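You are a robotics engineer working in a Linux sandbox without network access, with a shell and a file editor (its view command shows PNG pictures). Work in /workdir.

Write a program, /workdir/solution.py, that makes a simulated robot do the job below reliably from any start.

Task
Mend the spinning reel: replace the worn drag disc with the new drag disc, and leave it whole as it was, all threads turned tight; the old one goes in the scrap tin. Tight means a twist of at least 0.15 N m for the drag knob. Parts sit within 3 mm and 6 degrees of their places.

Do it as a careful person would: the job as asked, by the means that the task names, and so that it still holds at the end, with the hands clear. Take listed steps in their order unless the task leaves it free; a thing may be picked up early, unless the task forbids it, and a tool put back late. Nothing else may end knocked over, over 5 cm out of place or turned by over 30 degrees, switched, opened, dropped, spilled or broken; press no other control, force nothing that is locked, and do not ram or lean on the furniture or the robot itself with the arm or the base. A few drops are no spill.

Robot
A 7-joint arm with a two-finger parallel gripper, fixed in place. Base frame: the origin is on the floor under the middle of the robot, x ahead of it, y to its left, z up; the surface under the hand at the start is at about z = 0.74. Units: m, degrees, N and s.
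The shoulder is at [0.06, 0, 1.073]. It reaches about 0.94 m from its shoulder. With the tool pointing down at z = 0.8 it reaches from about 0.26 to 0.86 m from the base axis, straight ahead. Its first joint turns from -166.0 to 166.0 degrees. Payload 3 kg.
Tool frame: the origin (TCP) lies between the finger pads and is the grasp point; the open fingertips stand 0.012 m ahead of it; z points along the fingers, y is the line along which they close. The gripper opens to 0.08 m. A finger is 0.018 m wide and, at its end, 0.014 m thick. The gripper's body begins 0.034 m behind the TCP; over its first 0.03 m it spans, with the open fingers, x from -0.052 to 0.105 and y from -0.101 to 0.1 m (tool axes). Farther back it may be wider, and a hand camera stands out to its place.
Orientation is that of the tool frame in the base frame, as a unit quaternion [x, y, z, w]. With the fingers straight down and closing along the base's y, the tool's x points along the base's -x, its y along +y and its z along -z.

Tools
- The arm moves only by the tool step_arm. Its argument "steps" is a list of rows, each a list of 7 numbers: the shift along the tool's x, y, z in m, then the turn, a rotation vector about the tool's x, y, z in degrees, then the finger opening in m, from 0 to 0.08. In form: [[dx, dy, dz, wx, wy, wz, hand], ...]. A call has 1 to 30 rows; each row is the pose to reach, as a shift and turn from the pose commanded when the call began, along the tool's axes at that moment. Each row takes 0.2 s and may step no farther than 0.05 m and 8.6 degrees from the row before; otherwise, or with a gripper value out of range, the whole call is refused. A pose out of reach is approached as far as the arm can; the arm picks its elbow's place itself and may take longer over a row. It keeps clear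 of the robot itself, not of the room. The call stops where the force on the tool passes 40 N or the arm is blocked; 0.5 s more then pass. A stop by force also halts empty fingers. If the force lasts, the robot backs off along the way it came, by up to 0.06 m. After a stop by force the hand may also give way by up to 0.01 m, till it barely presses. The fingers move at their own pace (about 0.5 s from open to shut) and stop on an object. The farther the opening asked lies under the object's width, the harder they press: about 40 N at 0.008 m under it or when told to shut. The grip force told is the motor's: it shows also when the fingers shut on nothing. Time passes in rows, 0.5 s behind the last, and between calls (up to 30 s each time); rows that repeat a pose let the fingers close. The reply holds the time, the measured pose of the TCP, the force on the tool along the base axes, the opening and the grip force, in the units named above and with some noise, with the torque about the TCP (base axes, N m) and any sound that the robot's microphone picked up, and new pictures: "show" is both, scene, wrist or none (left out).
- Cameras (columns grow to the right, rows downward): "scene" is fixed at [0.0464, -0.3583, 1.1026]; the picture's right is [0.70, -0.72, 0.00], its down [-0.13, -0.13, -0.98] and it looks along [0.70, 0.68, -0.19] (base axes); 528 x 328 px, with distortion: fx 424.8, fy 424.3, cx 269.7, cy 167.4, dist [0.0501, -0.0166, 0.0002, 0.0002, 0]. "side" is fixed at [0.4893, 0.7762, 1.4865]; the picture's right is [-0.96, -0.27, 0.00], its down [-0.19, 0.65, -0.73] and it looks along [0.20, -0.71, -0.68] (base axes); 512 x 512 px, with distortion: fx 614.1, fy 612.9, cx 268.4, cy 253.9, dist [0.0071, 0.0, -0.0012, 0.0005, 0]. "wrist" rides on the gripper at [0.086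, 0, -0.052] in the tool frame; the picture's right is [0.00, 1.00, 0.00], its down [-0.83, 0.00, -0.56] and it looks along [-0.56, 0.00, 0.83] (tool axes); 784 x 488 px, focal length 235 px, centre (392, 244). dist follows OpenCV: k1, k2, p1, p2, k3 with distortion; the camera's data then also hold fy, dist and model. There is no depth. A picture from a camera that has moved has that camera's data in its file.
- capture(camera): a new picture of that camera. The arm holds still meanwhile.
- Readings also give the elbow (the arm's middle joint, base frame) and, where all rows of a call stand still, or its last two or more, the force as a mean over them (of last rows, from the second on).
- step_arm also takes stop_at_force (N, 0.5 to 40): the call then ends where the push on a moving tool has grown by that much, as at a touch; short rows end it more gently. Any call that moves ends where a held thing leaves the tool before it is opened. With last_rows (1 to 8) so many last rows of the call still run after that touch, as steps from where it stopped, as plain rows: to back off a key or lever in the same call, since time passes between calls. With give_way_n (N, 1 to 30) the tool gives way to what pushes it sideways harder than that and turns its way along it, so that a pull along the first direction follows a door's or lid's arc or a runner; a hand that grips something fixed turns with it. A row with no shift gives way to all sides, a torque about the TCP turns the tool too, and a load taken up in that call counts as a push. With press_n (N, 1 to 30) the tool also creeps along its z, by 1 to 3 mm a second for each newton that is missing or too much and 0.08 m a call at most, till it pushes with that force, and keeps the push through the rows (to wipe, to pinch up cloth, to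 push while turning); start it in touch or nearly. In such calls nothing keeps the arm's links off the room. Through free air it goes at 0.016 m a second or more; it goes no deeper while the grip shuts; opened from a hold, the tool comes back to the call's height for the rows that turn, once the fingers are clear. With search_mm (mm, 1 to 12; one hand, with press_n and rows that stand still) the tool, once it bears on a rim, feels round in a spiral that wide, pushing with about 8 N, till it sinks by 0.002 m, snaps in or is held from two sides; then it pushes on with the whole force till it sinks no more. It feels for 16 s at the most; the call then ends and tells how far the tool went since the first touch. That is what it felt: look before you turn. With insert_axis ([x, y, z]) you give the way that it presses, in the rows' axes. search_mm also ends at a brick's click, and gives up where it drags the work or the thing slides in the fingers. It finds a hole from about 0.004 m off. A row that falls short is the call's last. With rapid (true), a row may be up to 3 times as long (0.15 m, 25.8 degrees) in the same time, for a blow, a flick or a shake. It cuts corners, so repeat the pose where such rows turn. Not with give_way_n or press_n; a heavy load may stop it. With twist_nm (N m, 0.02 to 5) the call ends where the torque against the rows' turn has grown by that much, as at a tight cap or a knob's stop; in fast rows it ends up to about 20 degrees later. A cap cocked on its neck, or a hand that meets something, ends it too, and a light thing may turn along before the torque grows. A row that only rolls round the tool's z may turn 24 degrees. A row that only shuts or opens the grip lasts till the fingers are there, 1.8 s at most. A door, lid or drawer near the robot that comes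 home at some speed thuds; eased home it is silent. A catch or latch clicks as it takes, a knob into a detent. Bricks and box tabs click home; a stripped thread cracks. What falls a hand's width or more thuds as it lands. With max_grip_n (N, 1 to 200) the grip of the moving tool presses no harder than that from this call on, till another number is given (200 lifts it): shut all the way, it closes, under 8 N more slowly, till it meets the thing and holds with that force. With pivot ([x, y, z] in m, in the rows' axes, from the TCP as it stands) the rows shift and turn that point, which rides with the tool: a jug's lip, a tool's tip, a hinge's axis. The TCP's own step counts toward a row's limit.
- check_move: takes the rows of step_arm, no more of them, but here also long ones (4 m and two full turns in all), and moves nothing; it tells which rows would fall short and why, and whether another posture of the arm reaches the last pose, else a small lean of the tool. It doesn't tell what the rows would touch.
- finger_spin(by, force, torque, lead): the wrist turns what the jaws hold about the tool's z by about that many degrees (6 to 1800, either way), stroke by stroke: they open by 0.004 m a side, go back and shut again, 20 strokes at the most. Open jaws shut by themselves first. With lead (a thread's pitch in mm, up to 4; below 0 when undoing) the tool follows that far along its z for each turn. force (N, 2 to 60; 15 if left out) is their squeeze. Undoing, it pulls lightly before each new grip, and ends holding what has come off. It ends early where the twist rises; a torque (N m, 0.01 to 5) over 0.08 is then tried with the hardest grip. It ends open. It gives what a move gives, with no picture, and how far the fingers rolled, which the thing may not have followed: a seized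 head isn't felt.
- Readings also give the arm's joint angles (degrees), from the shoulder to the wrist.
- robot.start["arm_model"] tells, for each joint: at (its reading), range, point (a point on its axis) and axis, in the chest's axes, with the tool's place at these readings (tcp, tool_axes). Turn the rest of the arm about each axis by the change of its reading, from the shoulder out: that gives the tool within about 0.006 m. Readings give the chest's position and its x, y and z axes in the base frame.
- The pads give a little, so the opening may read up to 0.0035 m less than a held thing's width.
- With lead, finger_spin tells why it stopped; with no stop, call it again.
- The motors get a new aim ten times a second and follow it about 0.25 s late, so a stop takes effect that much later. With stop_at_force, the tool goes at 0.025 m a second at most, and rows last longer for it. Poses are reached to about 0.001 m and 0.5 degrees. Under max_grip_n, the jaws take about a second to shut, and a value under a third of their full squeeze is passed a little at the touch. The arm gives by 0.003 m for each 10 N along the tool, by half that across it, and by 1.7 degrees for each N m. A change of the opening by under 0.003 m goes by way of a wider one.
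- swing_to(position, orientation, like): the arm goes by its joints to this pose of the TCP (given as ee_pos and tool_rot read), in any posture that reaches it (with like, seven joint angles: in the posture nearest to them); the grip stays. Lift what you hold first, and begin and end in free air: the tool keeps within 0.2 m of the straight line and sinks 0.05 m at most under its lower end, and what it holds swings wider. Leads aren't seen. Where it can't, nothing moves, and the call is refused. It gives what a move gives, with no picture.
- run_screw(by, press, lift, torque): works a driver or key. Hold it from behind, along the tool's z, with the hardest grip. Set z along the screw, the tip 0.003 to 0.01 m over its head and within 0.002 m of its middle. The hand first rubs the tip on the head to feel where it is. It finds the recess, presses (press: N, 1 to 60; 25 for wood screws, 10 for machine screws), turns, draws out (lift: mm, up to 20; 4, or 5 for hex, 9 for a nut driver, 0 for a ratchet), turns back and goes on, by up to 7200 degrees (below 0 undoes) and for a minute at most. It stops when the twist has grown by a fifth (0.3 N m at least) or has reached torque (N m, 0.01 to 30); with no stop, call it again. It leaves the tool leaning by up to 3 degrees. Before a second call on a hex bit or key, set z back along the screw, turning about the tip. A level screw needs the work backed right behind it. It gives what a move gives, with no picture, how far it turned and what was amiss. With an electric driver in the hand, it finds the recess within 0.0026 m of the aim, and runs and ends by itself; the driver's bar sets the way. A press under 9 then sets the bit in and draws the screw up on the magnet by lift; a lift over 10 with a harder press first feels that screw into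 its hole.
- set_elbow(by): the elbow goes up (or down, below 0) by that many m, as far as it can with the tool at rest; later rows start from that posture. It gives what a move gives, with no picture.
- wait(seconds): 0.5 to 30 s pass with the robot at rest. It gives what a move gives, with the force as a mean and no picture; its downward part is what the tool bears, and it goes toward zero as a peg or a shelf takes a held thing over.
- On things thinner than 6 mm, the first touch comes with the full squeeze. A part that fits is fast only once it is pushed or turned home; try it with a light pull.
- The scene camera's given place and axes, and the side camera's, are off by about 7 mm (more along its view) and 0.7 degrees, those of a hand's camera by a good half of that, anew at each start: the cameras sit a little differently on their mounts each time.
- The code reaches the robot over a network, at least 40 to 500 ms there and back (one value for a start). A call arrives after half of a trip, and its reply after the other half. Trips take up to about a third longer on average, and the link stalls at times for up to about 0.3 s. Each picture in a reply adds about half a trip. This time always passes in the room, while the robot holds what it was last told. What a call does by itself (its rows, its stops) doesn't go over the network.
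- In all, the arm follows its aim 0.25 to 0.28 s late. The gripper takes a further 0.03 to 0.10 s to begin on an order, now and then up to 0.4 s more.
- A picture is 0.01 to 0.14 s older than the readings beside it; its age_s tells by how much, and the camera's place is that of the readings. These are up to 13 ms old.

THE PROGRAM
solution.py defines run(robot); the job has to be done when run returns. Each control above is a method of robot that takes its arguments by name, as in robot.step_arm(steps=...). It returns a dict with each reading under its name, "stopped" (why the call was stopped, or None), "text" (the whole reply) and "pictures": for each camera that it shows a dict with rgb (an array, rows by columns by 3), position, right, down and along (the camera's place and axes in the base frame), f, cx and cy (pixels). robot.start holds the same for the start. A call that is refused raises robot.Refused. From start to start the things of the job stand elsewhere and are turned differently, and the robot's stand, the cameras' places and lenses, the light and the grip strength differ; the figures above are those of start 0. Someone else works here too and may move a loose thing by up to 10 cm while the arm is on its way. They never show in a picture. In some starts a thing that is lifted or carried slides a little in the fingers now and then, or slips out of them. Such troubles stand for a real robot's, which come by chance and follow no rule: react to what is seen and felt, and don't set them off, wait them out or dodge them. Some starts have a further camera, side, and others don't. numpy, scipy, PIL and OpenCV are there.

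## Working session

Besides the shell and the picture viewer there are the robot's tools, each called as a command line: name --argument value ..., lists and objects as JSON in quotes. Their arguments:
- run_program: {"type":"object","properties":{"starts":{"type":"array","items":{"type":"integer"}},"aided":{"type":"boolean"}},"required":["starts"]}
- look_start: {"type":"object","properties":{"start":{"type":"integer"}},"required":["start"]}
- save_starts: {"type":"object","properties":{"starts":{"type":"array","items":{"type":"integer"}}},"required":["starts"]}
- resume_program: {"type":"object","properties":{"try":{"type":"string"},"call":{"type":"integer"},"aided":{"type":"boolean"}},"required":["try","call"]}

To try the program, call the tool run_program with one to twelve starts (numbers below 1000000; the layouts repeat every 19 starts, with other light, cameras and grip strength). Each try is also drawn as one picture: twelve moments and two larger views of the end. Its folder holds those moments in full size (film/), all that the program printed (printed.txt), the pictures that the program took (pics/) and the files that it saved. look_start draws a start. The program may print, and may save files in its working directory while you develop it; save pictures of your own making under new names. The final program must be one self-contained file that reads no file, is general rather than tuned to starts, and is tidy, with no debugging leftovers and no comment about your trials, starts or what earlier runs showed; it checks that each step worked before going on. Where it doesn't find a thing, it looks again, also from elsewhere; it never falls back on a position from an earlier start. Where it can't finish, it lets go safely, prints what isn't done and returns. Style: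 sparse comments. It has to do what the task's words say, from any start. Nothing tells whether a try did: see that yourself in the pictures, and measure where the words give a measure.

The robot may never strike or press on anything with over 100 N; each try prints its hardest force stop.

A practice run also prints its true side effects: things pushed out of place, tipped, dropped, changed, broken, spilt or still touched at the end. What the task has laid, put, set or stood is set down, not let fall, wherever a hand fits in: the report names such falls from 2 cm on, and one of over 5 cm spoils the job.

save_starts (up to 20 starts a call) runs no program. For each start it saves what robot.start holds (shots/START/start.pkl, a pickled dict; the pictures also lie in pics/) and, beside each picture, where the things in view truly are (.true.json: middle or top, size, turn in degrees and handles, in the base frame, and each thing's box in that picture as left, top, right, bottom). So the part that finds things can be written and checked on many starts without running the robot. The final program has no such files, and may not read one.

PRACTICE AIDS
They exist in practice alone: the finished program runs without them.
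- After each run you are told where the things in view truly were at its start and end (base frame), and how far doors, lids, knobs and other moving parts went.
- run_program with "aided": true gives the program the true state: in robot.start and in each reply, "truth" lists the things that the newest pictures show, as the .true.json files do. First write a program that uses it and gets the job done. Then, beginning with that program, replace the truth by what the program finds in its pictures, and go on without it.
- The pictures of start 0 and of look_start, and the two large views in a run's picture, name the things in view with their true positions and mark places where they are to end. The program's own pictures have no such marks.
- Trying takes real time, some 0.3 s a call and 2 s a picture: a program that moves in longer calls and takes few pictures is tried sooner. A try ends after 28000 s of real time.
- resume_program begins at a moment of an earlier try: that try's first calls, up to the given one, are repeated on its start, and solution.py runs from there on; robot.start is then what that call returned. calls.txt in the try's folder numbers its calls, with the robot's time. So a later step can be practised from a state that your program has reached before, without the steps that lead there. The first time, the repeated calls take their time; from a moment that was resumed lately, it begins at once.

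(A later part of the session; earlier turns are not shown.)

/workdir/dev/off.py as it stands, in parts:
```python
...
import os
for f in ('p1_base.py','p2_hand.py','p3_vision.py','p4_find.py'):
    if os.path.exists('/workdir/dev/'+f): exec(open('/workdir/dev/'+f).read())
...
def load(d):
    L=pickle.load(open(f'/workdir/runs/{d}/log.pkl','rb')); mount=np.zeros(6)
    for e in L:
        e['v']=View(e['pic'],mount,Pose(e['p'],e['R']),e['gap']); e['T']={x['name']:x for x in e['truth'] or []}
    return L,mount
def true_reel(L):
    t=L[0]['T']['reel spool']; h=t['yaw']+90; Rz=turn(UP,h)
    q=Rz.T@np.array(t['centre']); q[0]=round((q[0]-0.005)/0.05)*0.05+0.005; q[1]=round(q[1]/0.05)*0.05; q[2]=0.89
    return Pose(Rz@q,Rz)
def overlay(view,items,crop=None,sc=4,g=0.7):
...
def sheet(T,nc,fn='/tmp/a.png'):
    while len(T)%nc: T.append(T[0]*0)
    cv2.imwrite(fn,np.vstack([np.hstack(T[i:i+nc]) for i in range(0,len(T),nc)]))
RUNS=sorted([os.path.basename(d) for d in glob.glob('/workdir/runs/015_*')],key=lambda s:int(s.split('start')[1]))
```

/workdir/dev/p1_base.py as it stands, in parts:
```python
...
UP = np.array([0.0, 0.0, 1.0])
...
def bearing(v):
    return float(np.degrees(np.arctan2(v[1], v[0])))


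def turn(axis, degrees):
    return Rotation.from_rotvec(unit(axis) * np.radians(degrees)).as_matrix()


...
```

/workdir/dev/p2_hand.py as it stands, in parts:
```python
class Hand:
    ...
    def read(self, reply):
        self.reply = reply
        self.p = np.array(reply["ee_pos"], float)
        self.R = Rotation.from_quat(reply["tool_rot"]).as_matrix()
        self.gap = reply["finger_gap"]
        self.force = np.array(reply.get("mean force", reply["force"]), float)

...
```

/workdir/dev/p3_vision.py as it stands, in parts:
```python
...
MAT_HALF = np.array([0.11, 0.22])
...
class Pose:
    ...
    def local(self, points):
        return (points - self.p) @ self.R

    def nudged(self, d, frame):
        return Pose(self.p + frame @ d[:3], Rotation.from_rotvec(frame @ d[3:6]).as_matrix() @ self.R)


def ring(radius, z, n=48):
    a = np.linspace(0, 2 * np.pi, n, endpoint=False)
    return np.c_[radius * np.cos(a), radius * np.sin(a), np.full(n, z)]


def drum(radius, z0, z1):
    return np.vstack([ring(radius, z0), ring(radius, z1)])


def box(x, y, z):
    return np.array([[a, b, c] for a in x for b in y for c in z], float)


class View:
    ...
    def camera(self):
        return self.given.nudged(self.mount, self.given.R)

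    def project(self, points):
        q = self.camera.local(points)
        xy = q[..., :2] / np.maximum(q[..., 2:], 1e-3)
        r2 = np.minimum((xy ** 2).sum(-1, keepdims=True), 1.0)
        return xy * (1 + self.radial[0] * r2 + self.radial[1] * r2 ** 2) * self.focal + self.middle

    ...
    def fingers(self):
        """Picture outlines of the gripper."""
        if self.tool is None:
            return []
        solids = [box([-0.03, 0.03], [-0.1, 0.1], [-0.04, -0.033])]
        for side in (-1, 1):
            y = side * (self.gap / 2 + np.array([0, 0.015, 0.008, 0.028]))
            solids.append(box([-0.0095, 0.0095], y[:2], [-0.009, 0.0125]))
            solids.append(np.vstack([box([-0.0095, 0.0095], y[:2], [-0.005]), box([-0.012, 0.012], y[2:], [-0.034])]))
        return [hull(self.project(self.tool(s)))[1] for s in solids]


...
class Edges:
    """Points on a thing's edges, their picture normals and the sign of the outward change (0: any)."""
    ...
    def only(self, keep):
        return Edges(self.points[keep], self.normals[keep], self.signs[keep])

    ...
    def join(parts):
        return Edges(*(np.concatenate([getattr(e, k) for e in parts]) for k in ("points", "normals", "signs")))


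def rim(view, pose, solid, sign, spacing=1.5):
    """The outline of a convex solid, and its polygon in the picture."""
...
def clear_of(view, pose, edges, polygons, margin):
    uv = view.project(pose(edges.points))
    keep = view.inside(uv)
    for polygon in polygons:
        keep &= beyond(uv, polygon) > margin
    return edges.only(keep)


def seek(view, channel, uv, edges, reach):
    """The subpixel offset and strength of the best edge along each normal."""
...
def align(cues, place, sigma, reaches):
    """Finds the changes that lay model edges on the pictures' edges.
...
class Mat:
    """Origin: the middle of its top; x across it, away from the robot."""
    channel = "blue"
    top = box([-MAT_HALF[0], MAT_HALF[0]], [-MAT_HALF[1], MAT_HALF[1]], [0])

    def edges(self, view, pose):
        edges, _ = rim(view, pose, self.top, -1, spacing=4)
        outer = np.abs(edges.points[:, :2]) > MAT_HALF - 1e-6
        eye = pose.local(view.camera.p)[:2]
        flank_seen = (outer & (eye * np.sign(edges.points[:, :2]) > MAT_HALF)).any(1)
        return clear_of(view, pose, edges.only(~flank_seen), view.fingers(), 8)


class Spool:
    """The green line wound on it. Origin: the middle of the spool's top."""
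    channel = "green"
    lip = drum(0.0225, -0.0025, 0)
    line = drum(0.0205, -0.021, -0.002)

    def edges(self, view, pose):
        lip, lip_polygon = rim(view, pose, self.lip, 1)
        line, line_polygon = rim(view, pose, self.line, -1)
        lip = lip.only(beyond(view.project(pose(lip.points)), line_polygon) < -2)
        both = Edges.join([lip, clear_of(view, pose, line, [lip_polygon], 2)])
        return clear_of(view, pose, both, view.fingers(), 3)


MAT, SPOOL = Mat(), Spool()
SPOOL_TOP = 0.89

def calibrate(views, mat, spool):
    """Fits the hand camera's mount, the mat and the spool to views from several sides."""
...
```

View /tmp/a.png

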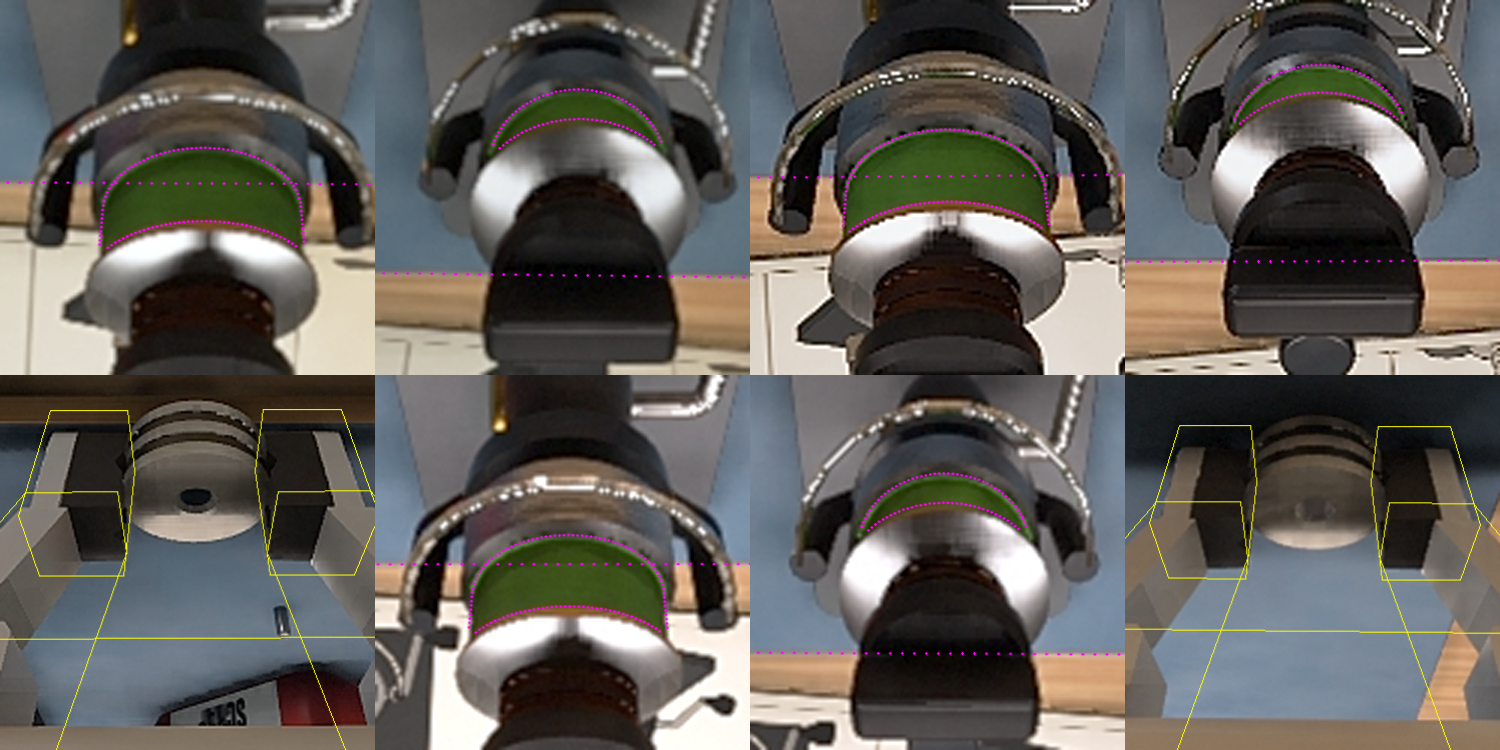

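```bash
cd /workdir/dev; cat > t2.py <<'EOF'
exec(open('off.py').read())
from scipy.sparse import lil_matrix
data=[]
for d in RUNS:
    L,mount=load(d); k=true_reel(L); mat=Pose(k(np.array([0.015,0,-0.14])),k.R)
    V=[e['v'] for e in L[:5]]
    m,s,sh=calibrate(V,mat,k)
    marks=[]
    for v in V:
        for model,pose in ((MAT,m),(SPOOL,s)):
            e=model.edges(v,pose); uv=v.project(pose(e.points)); o,st=seek(v,model.channel,uv,e,2); ok=st>5
            e=e.only(ok); marks.append((v,model,e,(uv+o[:,None]*model.edges(v,pose).normals)[ok]))
    data.append((mount,k,mat,marks,np.r_[mount,mat.local(m.p)[:2],0,k.local(s.p)[:2]]))
def res(x,split=False):
    g=x[:8]; out=[]
    for i,(mount,k,mat,marks,_) in enumerate(data):
        y=x[8+11*i:19+11*i]; mount[:]=y[:6]
        m=mat.nudged(np.r_[y[6:8],g[6],0,0,y[8]],k.R); s=k.nudged(np.r_[y[9:11],0,0,0,0],k.R)
        for v,model,e,f in marks:
            P=e.points.copy()
            if model is MAT: P[:,:2]*=1+g[:2]/MAT_HALF; P=m(P)
            else:
                lip=e.signs>0
                P[lip,:2]*=1+g[2]/0.0225; P[lip,2]+=g[3]; P[~lip,:2]*=1+g[4]/0.0205; P[~lip,2]+=g[5]; P=s(P)
            out.append(((v.project(P)-f)*e.normals).sum(1))
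        out.append(y[:6]/np.r_[[0.004]*3,[0.008]*3]*0.3)
    out.append(g[6:]/0.0001)
    return out if split else np.concatenate(out)
x0=np.r_[np.zeros(8),np.concatenate([d[4] for d in data])]
o=res(x0,True); S=lil_matrix((sum(map(len,o)),len(x0)),dtype=int); r=0
for j,a in enumerate(o):
    i=j//11; S[r:r+len(a),:8]=1
    if i<len(data): S[r:r+len(a),8+11*i:19+11*i]=1
    r+=len(a)
sol=least_squares(res,x0,loss='cauchy',f_scale=0.3,x_scale=0.001,jac_sparsity=S,max_nfev=40,tr_options=dict(atol=1e-10,btol=1e-10))
print(sol.x[:8]*1000)
Y=sol.x[8:].reshape(-1,11)*np.r_[[1000]*3,[57.3]*3,1000,1000,57.3,1000,1000]; print(Y); print(Y.mean(0),Y.std(0))
o=res(sol.x,True); print(np.array([[np.median(np.abs(o[11*i+j])) for j in range(10)] for i in range(len(data))])[:5])
EOF
time python3 t2.py
```

```text
[-0.31 -0.29  0.27 -2.06  0.84 -1.99 -0.73  0.  ]
[[-3.3   0.42  3.65 -0.13 -0.11 -0.36  0.47 -0.35  0.03  0.64 -0.34]
 [-2.05  4.3   5.28 -0.4  -0.09  0.35  1.35 -0.33  0.    1.44 -0.28]
 [-0.44 -0.02 -1.57  0.01 -0.4  -0.18  0.96  0.44  0.07  0.88  0.15]
 [-0.01  0.42 -0.91 -0.27 -0.15 -0.26  0.78  0.09  0.09  0.85  0.52]
 [-1.69  2.62  0.09  0.2   0.23 -0.31  0.14  0.77  0.11 -0.02  0.88]
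 [ 1.58  1.97  1.77  0.02  0.31 -0.15  0.64 -0.03  0.05  0.6  -0.15]
 [-0.52  2.05 -6.35 -0.02  0.33 -0.22 -0.67  0.31  0.04 -0.62  0.8 ]
 [ 0.7  -0.34 -0.44  0.12  0.33  0.09  0.87  0.27  0.05  0.71  0.24]
 [ 2.65 -1.01  9.74 -0.29  0.17  0.17 -0.39 -0.79  0.   -0.31 -0.99]
 [ 1.47  0.08 -3.45 -0.61 -0.16  0.18 -1.13 -1.32  0.02 -0.86 -0.98]
 [ 2.61 -4.54 -0.26  0.11 -0.09  0.06  0.17 -0.83  0.09  0.13 -0.7 ]
 [ 1.2   0.05 -4.26 -0.26 -0.05  0.42  0.23 -0.08  0.06  0.35 -0.13]]
[ 0.18  0.5   0.28 -0.13  0.03 -0.02  0.29 -0.15  0.05  0.32 -0.08] [1.79 2.09 4.21 0.23 0.23 0.25 0.69 0.58 0.03 0.64 0.6 ]
[[0.09 0.49 0.09 0.14 0.07 0.14 0.12 0.19 0.08 0.09]
 [0.07 0.08 0.17 0.1  0.1  0.23 0.07 0.15 0.09 0.41]
 [0.18 0.17 0.1  0.22 0.06 0.16 0.09 0.15 0.09 0.13]
 [0.15 0.29 0.08 0.15 0.08 0.15 0.14 0.16 0.08 0.12]
 [0.14 0.15 0.06 0.14 0.07 0.12 0.08 0.22 0.07 0.1 ]]
real	0m26.857s
user	0m29.159s
sys	0m1.740s
```

```bash
cd /workdir/dev; python3 - <<'EOF'
s=open('p3_vision.py').read()
s=s.replace('''    top = box([-MAT_HALF[0], MAT_HALF[0]], [-MAT_HALF[1], MAT_HALF[1]], [0])''','''    half = MAT_HALF - 0.0003
    top = box([-half[0], half[0]], [-half[1], half[1]], [-0.0007])''')
s=s.replace("outer = np.abs(edges.points[:, :2]) > MAT_HALF - 1e-6","outer = np.abs(edges.points[:, :2]) > self.half - 1e-6")
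s=s.replace("drum(0.0225, -0.0025, 0)","drum(0.0228, -0.0046, -0.002)").replace("drum(0.0205, -0.021, -0.002)","drum(0.0213, -0.023, -0.004)")
s=s.replace("box([-0.03, 0.03], [-0.1, 0.1], [-0.04, -0.033])","box([-0.02, 0.016], [-0.1, 0.1], [-0.04, -0.034])")
s=s.replace('''MAT, SPOOL = Mat(), Spool()
''','''class Disc:
    """Three washers with two dark grooves between them. Origin: its middle; z along its hole."""
    channel = "colour"
    radius, height = 0.014, 0.012
    body = drum(radius, -height / 2, height / 2)
    face, hole = ring(radius, 0.006), ring(0.0033, 0.006, 24)
    grooves = [(ring(0.014, z), sign) for z, sign in ((0.0036, -1), (0.0012, 1), (-0.0012, -1), (-0.0036, 1))]
    solids = [body]

    def edges(self, view, pose):
        flip = np.array([1, 1, 1 if pose.local(view.camera.p)[2] > 0 else -1])
        body, body_polygon = rim(view, pose, self.body, 0)
        face, face_polygon = rim(view, pose, self.face * flip, 0)
        parts = [body, rim(view, pose, self.hole * flip, 0, spacing=1.0)[0]]
        for line, sign in [(self.face, 0)] + self.grooves:
            edges, _ = rim(view, pose, line * flip, sign, spacing=3.0)
            towards = pose.local(view.camera.p) - edges.points
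            facing = (towards[:, :2] * edges.points[:, :2]).sum(1) / np.linalg.norm(towards, axis=1) / self.radius
            parts.append(edges.only(facing > 0.3))
        return clear_of(view, pose, Edges.join(parts), view.fingers(), 1)


class Knob:
    """A round foot with a flat ridge along x. Origin: its middle; z up its thread."""
    channel = "colour"
    radius, height = 0.016, 0.022
    foot = np.vstack([drum(0.016, -0.011, -0.005), ring(0.014, -0.003)])
    ridge = np.vstack([box([-0.017, 0.017], [-0.0045, 0.0045], [-0.003, 0.0095]),
                       box([-0.0155, 0.0155], [-0.006, 0.006], [-0.003, 0.0095]),
                       box([-0.0155, 0.0155], [-0.0045, 0.0045], [0.011])])
    solids = [foot, ridge]

    def edges(self, view, pose):
        foot, foot_polygon = rim(view, pose, self.foot, 1)
        ridge, ridge_polygon = rim(view, pose, self.ridge, 1)
        both = [clear_of(view, pose, foot, [ridge_polygon], 1), clear_of(view, pose, ridge, [foot_polygon], 1)]
        return clear_of(view, pose, Edges.join(both), view.fingers(), 1)


MAT, SPOOL, DISC, KNOB = Mat(), Spool(), Disc(), Knob()
''')
s+='''def fit(model, views, pose, sigma, reaches=(4, 3, 2, 2), frame=np.eye(3)):
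    """Refines a pose; sigma bounds its three shifts (m) and three turns (radians) along the frame's axes."""
    d, shares = align([(v, model) for v in views], lambda d: [pose.nudged(d, frame)] * len(views),
                      np.array(sigma, float), reaches)
    return pose.nudged(d, frame), float(np.mean(shares))


'''
open('p3_vision.py','w').write(s)
EOF
cat >> off.py <<'EOF'
def cal(d):
    L,mount=load(d); k=true_reel(L); mat=Pose(k(np.array([0.015,0,-0.14])),k.R)
    m,s,sh=calibrate([e['v'] for e in L[:5]],mat,k)
    return L,mount,k,m,s
def around(v,p,w):
    u=v.project(p); return (int(u[0]-w/2),int(u[1]-w/2),w,w)
EOF
cat > t3.py <<'EOF'
exec(open('off.py').read())
T=[];K=[]
for d in RUNS:
    L,mount,k,m,s=cal(d)
    kn,sh=fit(KNOB,[e['v'] for e in L[1:5]],Pose(s.p+UP*0.023,turn(UP,90)@k.R),[.002]*3+[1e-4,1e-4,.1])
    out=f"{d} spool {k.local(s.p)*1000} mat {m.local(s.p)[:2]*1000} knob {s.local(kn.p)*1000} {bearing(k.R.T@kn.R[:,0]):.1f} {sh:.2f}"
    V=[e['v'] for e in L if e['tag'] in('newmid','newlow','newpre')]
    if len(V)==3 and d!='015_start7':
        n=np.array(L[5]['T']['new drag disc']['centre'])
        p,sh=fit(DISC,V,Pose(n,np.eye(3)),[.002]*3+[1e-4]*3)
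        out+=f" disc {(p.p-n)*1000} {sh:.2f}"
        if d[-2:] in('t1','13'):
            T+=[overlay(v,[(DISC,p)],around(v,p.p,95),4) for v in V[1:]]
    if d[-2:] in('t1','13'): K+=[overlay(e['v'],[(KNOB,kn)],around(e['v'],kn.p,95),4,0.5) for e in L[1:3]]
    print(out)
sheet(T+K,4)
EOF
python3 t3.py
```

```text
015_start0 spool [ 0.62 -0.34  0.01] mat [-14.87  -0.03] knob [-0.2  -0.09 22.37] 89.2 0.39
015_start1 spool [ 1.35 -0.24  0.4 ] mat [-15.03   0.19] knob [ 0.17 -0.04 22.3 ] 89.4 0.56 disc [ 1.23 -0.2   0.33] 0.81
015_start2 spool [0.84 0.15 0.41] mat [-15.14  -0.31] knob [-0.36  0.36 22.43] 90.3 0.46 disc [0.28 1.04 0.6 ] 0.83
015_start5 spool [ 0.86  0.53 -0.15] mat [-14.92   0.44] knob [-0.21  0.55 22.1 ] 88.1 0.41 disc [0.51 0.39 0.04] 0.85
015_start7 spool [-0.    0.87 -0.24] mat [-15.15   0.12] knob [-0.03 -0.09 22.35] 90.3 0.46
015_start8 spool [ 0.62 -0.15 -0.22] mat [-15.03  -0.14] knob [-0.33 -0.17 22.45] 90.3 0.46 disc [ 1.22  0.53 -0.53] 0.80
015_start9 spool [-0.65  0.8   0.01] mat [-14.99   0.42] knob [-0.36  0.29 22.35] 89.7 0.50 disc [-1.03  0.56  0.37] 0.88
015_start10 spool [0.67 0.23 0.28] mat [-15.23  -0.05] knob [-0.44 -0.09 22.55] 90.2 0.45 disc [0.04 0.84 0.42] 0.73
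015_start11 spool [-0.3  -0.98 -0.25] mat [-14.91  -0.22] knob [-0.24  0.   22.42] 89.4 0.51 disc [-0.55 -0.9  -0.16] 0.89
015_start13 spool [-0.86 -0.99 -0.04] mat [-14.76   0.25] knob [ 0.05  0.29 22.55] 87.7 0.40 disc [-1.03 -1.03  0.23] 0.80
015_start16 spool [ 0.13 -0.71 -0.29] mat [-15.05   0.14] knob [ 0.11 -0.29 22.4 ] 92.7 0.42 disc [-0.23 -0.72  0.05] 0.69
015_start17 spool [ 0.37 -0.13  0.27] mat [-14.89  -0.05] knob [ 0.03 -0.35 22.34] 89.2 0.56 disc [ 0.24 -0.52  0.12] 0.84
```

View /tmp/a.png

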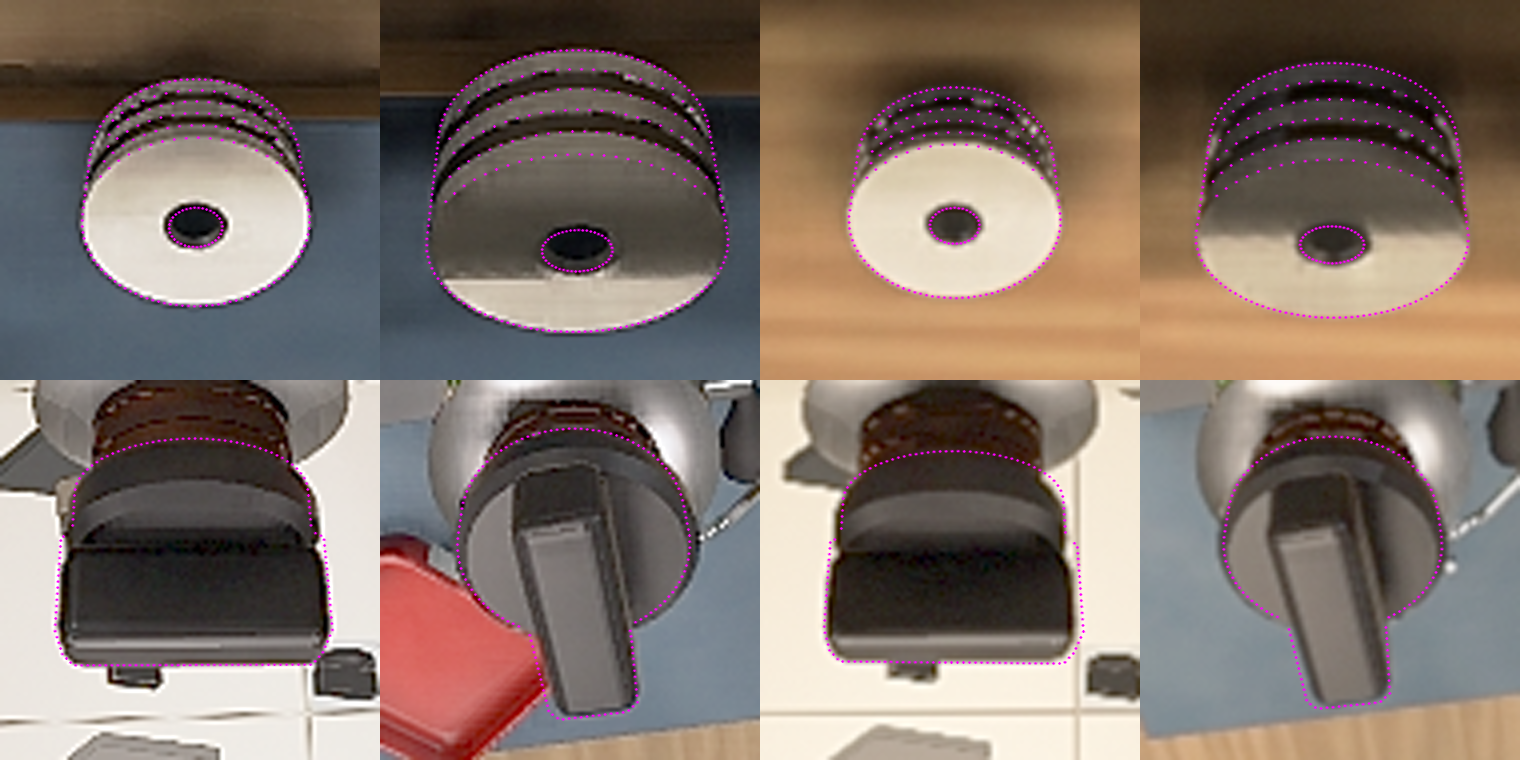

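```bash
cd /workdir; ls; ls dev; cat dev/p1_base.py dev/p2_hand.py
```

```text
dev
pics
runs
shots
solution.py
start0
c1.py
e1.py
e10.py
e11.py
e2.py
e3.py
e4.py
e5.py
e6.py
e7.py
e8.py
e9.py
lib0.py
mont.py
off.py
p1_base.py
p2_hand.py
p3_vision.py
t1.py
t2.py
t3.py
tiles.py
"""Replace the worn drag disc of a spinning reel."""
from dataclasses import dataclass

import cv2
import numpy as np
from scipy.ndimage import map_coordinates
from scipy.optimize import least_squares
from scipy.spatial import cKDTree
from scipy.spatial.transform import Rotation

UP = np.array([0.0, 0.0, 1.0])
FLAT = np.array([1.0, 1.0, 0.0])


class Failed(Exception):
    """A step could not be finished."""


class Slipped(Exception):
    """The held part left the fingers."""


def unit(v):
    return np.asarray(v, float) / max(np.linalg.norm(v), 1e-12)


def wrap(angle, period=360.0):
    return (angle + period / 2) % period - period / 2


def bearing(v):
    return float(np.degrees(np.arctan2(v[1], v[0])))


def turn(axis, degrees):
    return Rotation.from_rotvec(unit(axis) * np.radians(degrees)).as_matrix()


def tilt_of(v):
    return float(np.degrees(np.arccos(np.clip(v[2], -1, 1))))


def at_height(p, z):
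    return np.array([p[0], p[1], z])


def apart(a, b):
    return float(np.hypot(a[0] - b[0], a[1] - b[1]))


def pointing_down(yaw, lean=0.0):
    """Tool axes with the camera looking along yaw; a positive lean lowers the camera."""
    return turn(UP, yaw) @ turn([0, 1, 0], 180 - lean)


def yaw_of(R):
    return bearing(R[:, 1]) - 90


class Hand:
    """Moves the tool by absolute poses and keeps track of the pose last commanded."""

    def __init__(self, robot):
        self.robot = robot
        self.opening = 0.08
        self.holding = False
        self.read(robot.start)
        self.aim_p, self.aim_R = self.p, self.R

    def read(self, reply):
        self.reply = reply
        self.p = np.array(reply["ee_pos"], float)
        self.R = Rotation.from_quat(reply["tool_rot"]).as_matrix()
        self.gap = reply["finger_gap"]
        self.force = np.array(reply.get("mean force", reply["force"]), float)

    def send(self, poses, free=True, **options):
        """Runs one row per pose. Returns why the call stopped, or None."""
        rows = [[*(self.aim_R.T @ (p - self.aim_p)),
                 *Rotation.from_matrix(self.aim_R.T @ R).as_rotvec(degrees=True), self.opening] for p, R in poses]
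        self.read(self.robot.step_arm(steps=np.round(rows, 6).tolist(), **options))
        stopped = self.reply["stopped"]
        p, R = poses[-1]
        if stopped or "press_n" in options or np.linalg.norm(self.p - p) > 0.006:
            p, R = self.p, self.R
        elif free:
            slack = Rotation.from_matrix(R.T @ self.R).as_rotvec()
            p, R = p + 0.4 * (self.p - p), R @ Rotation.from_rotvec(0.4 * slack).as_matrix()
        self.aim_p, self.aim_R = p, R
        if self.holding and (self.gap < 0.004 or "left the tool" in (stopped or "")):
            self.holding = False
            raise Slipped
        return stopped

    def move(self, p, R=None, step=0.04, **options):
        """A straight move that eases in and out."""
        R = self.aim_R if R is None else R
        p0, R0 = self.aim_p, self.aim_R
        swing = self.swing(R0, R)
        n = int(np.ceil(max(np.linalg.norm(p - p0) / step, swing.span / 8.0, 1)))
        if n > 24:
            half = self.move((p0 + p) / 2, swing.at(0.5), step, **options)
            return half or self.move(p, R, step, **options)
        ease = np.hanning(6)[1:-1] if step > 0.003 else np.ones(1)
        shares = np.cumsum(np.convolve(np.ones(n), ease))
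        poses = [(p0 + (p - p0) * s, swing.at(s)) for s in shares / shares[-1]]
        return self.send(poses + poses[-1:], **options)

    def swing(self, R0, R1):
        """The way from one orientation to another that keeps the last joint in its range."""
        middle = bearing(self.aim_p) + 45
        spin = wrap(yaw_of(R1) - middle) - wrap(yaw_of(R0) - middle)
        rest = Rotation.from_matrix((turn(UP, spin) @ R0).T @ R1).as_rotvec()
        return Swing(R0, spin, rest)

    def jaws(self, opening):
        self.opening = opening
        if opening > 0:
            self.holding = False
        self.send([(self.aim_p, self.aim_R)] * (3 if opening > 0 else 4), free=False)


@dataclass
class Swing:
    start: np.ndarray
    spin: float
    rest: np.ndarray

    @property
    def span(self):
        return abs(self.spin) + np.degrees(np.linalg.norm(self.rest))

    def at(self, share):
        return turn(UP, self.spin * share) @ self.start @ Rotation.from_rotvec(self.rest * share).as_matrix()
```

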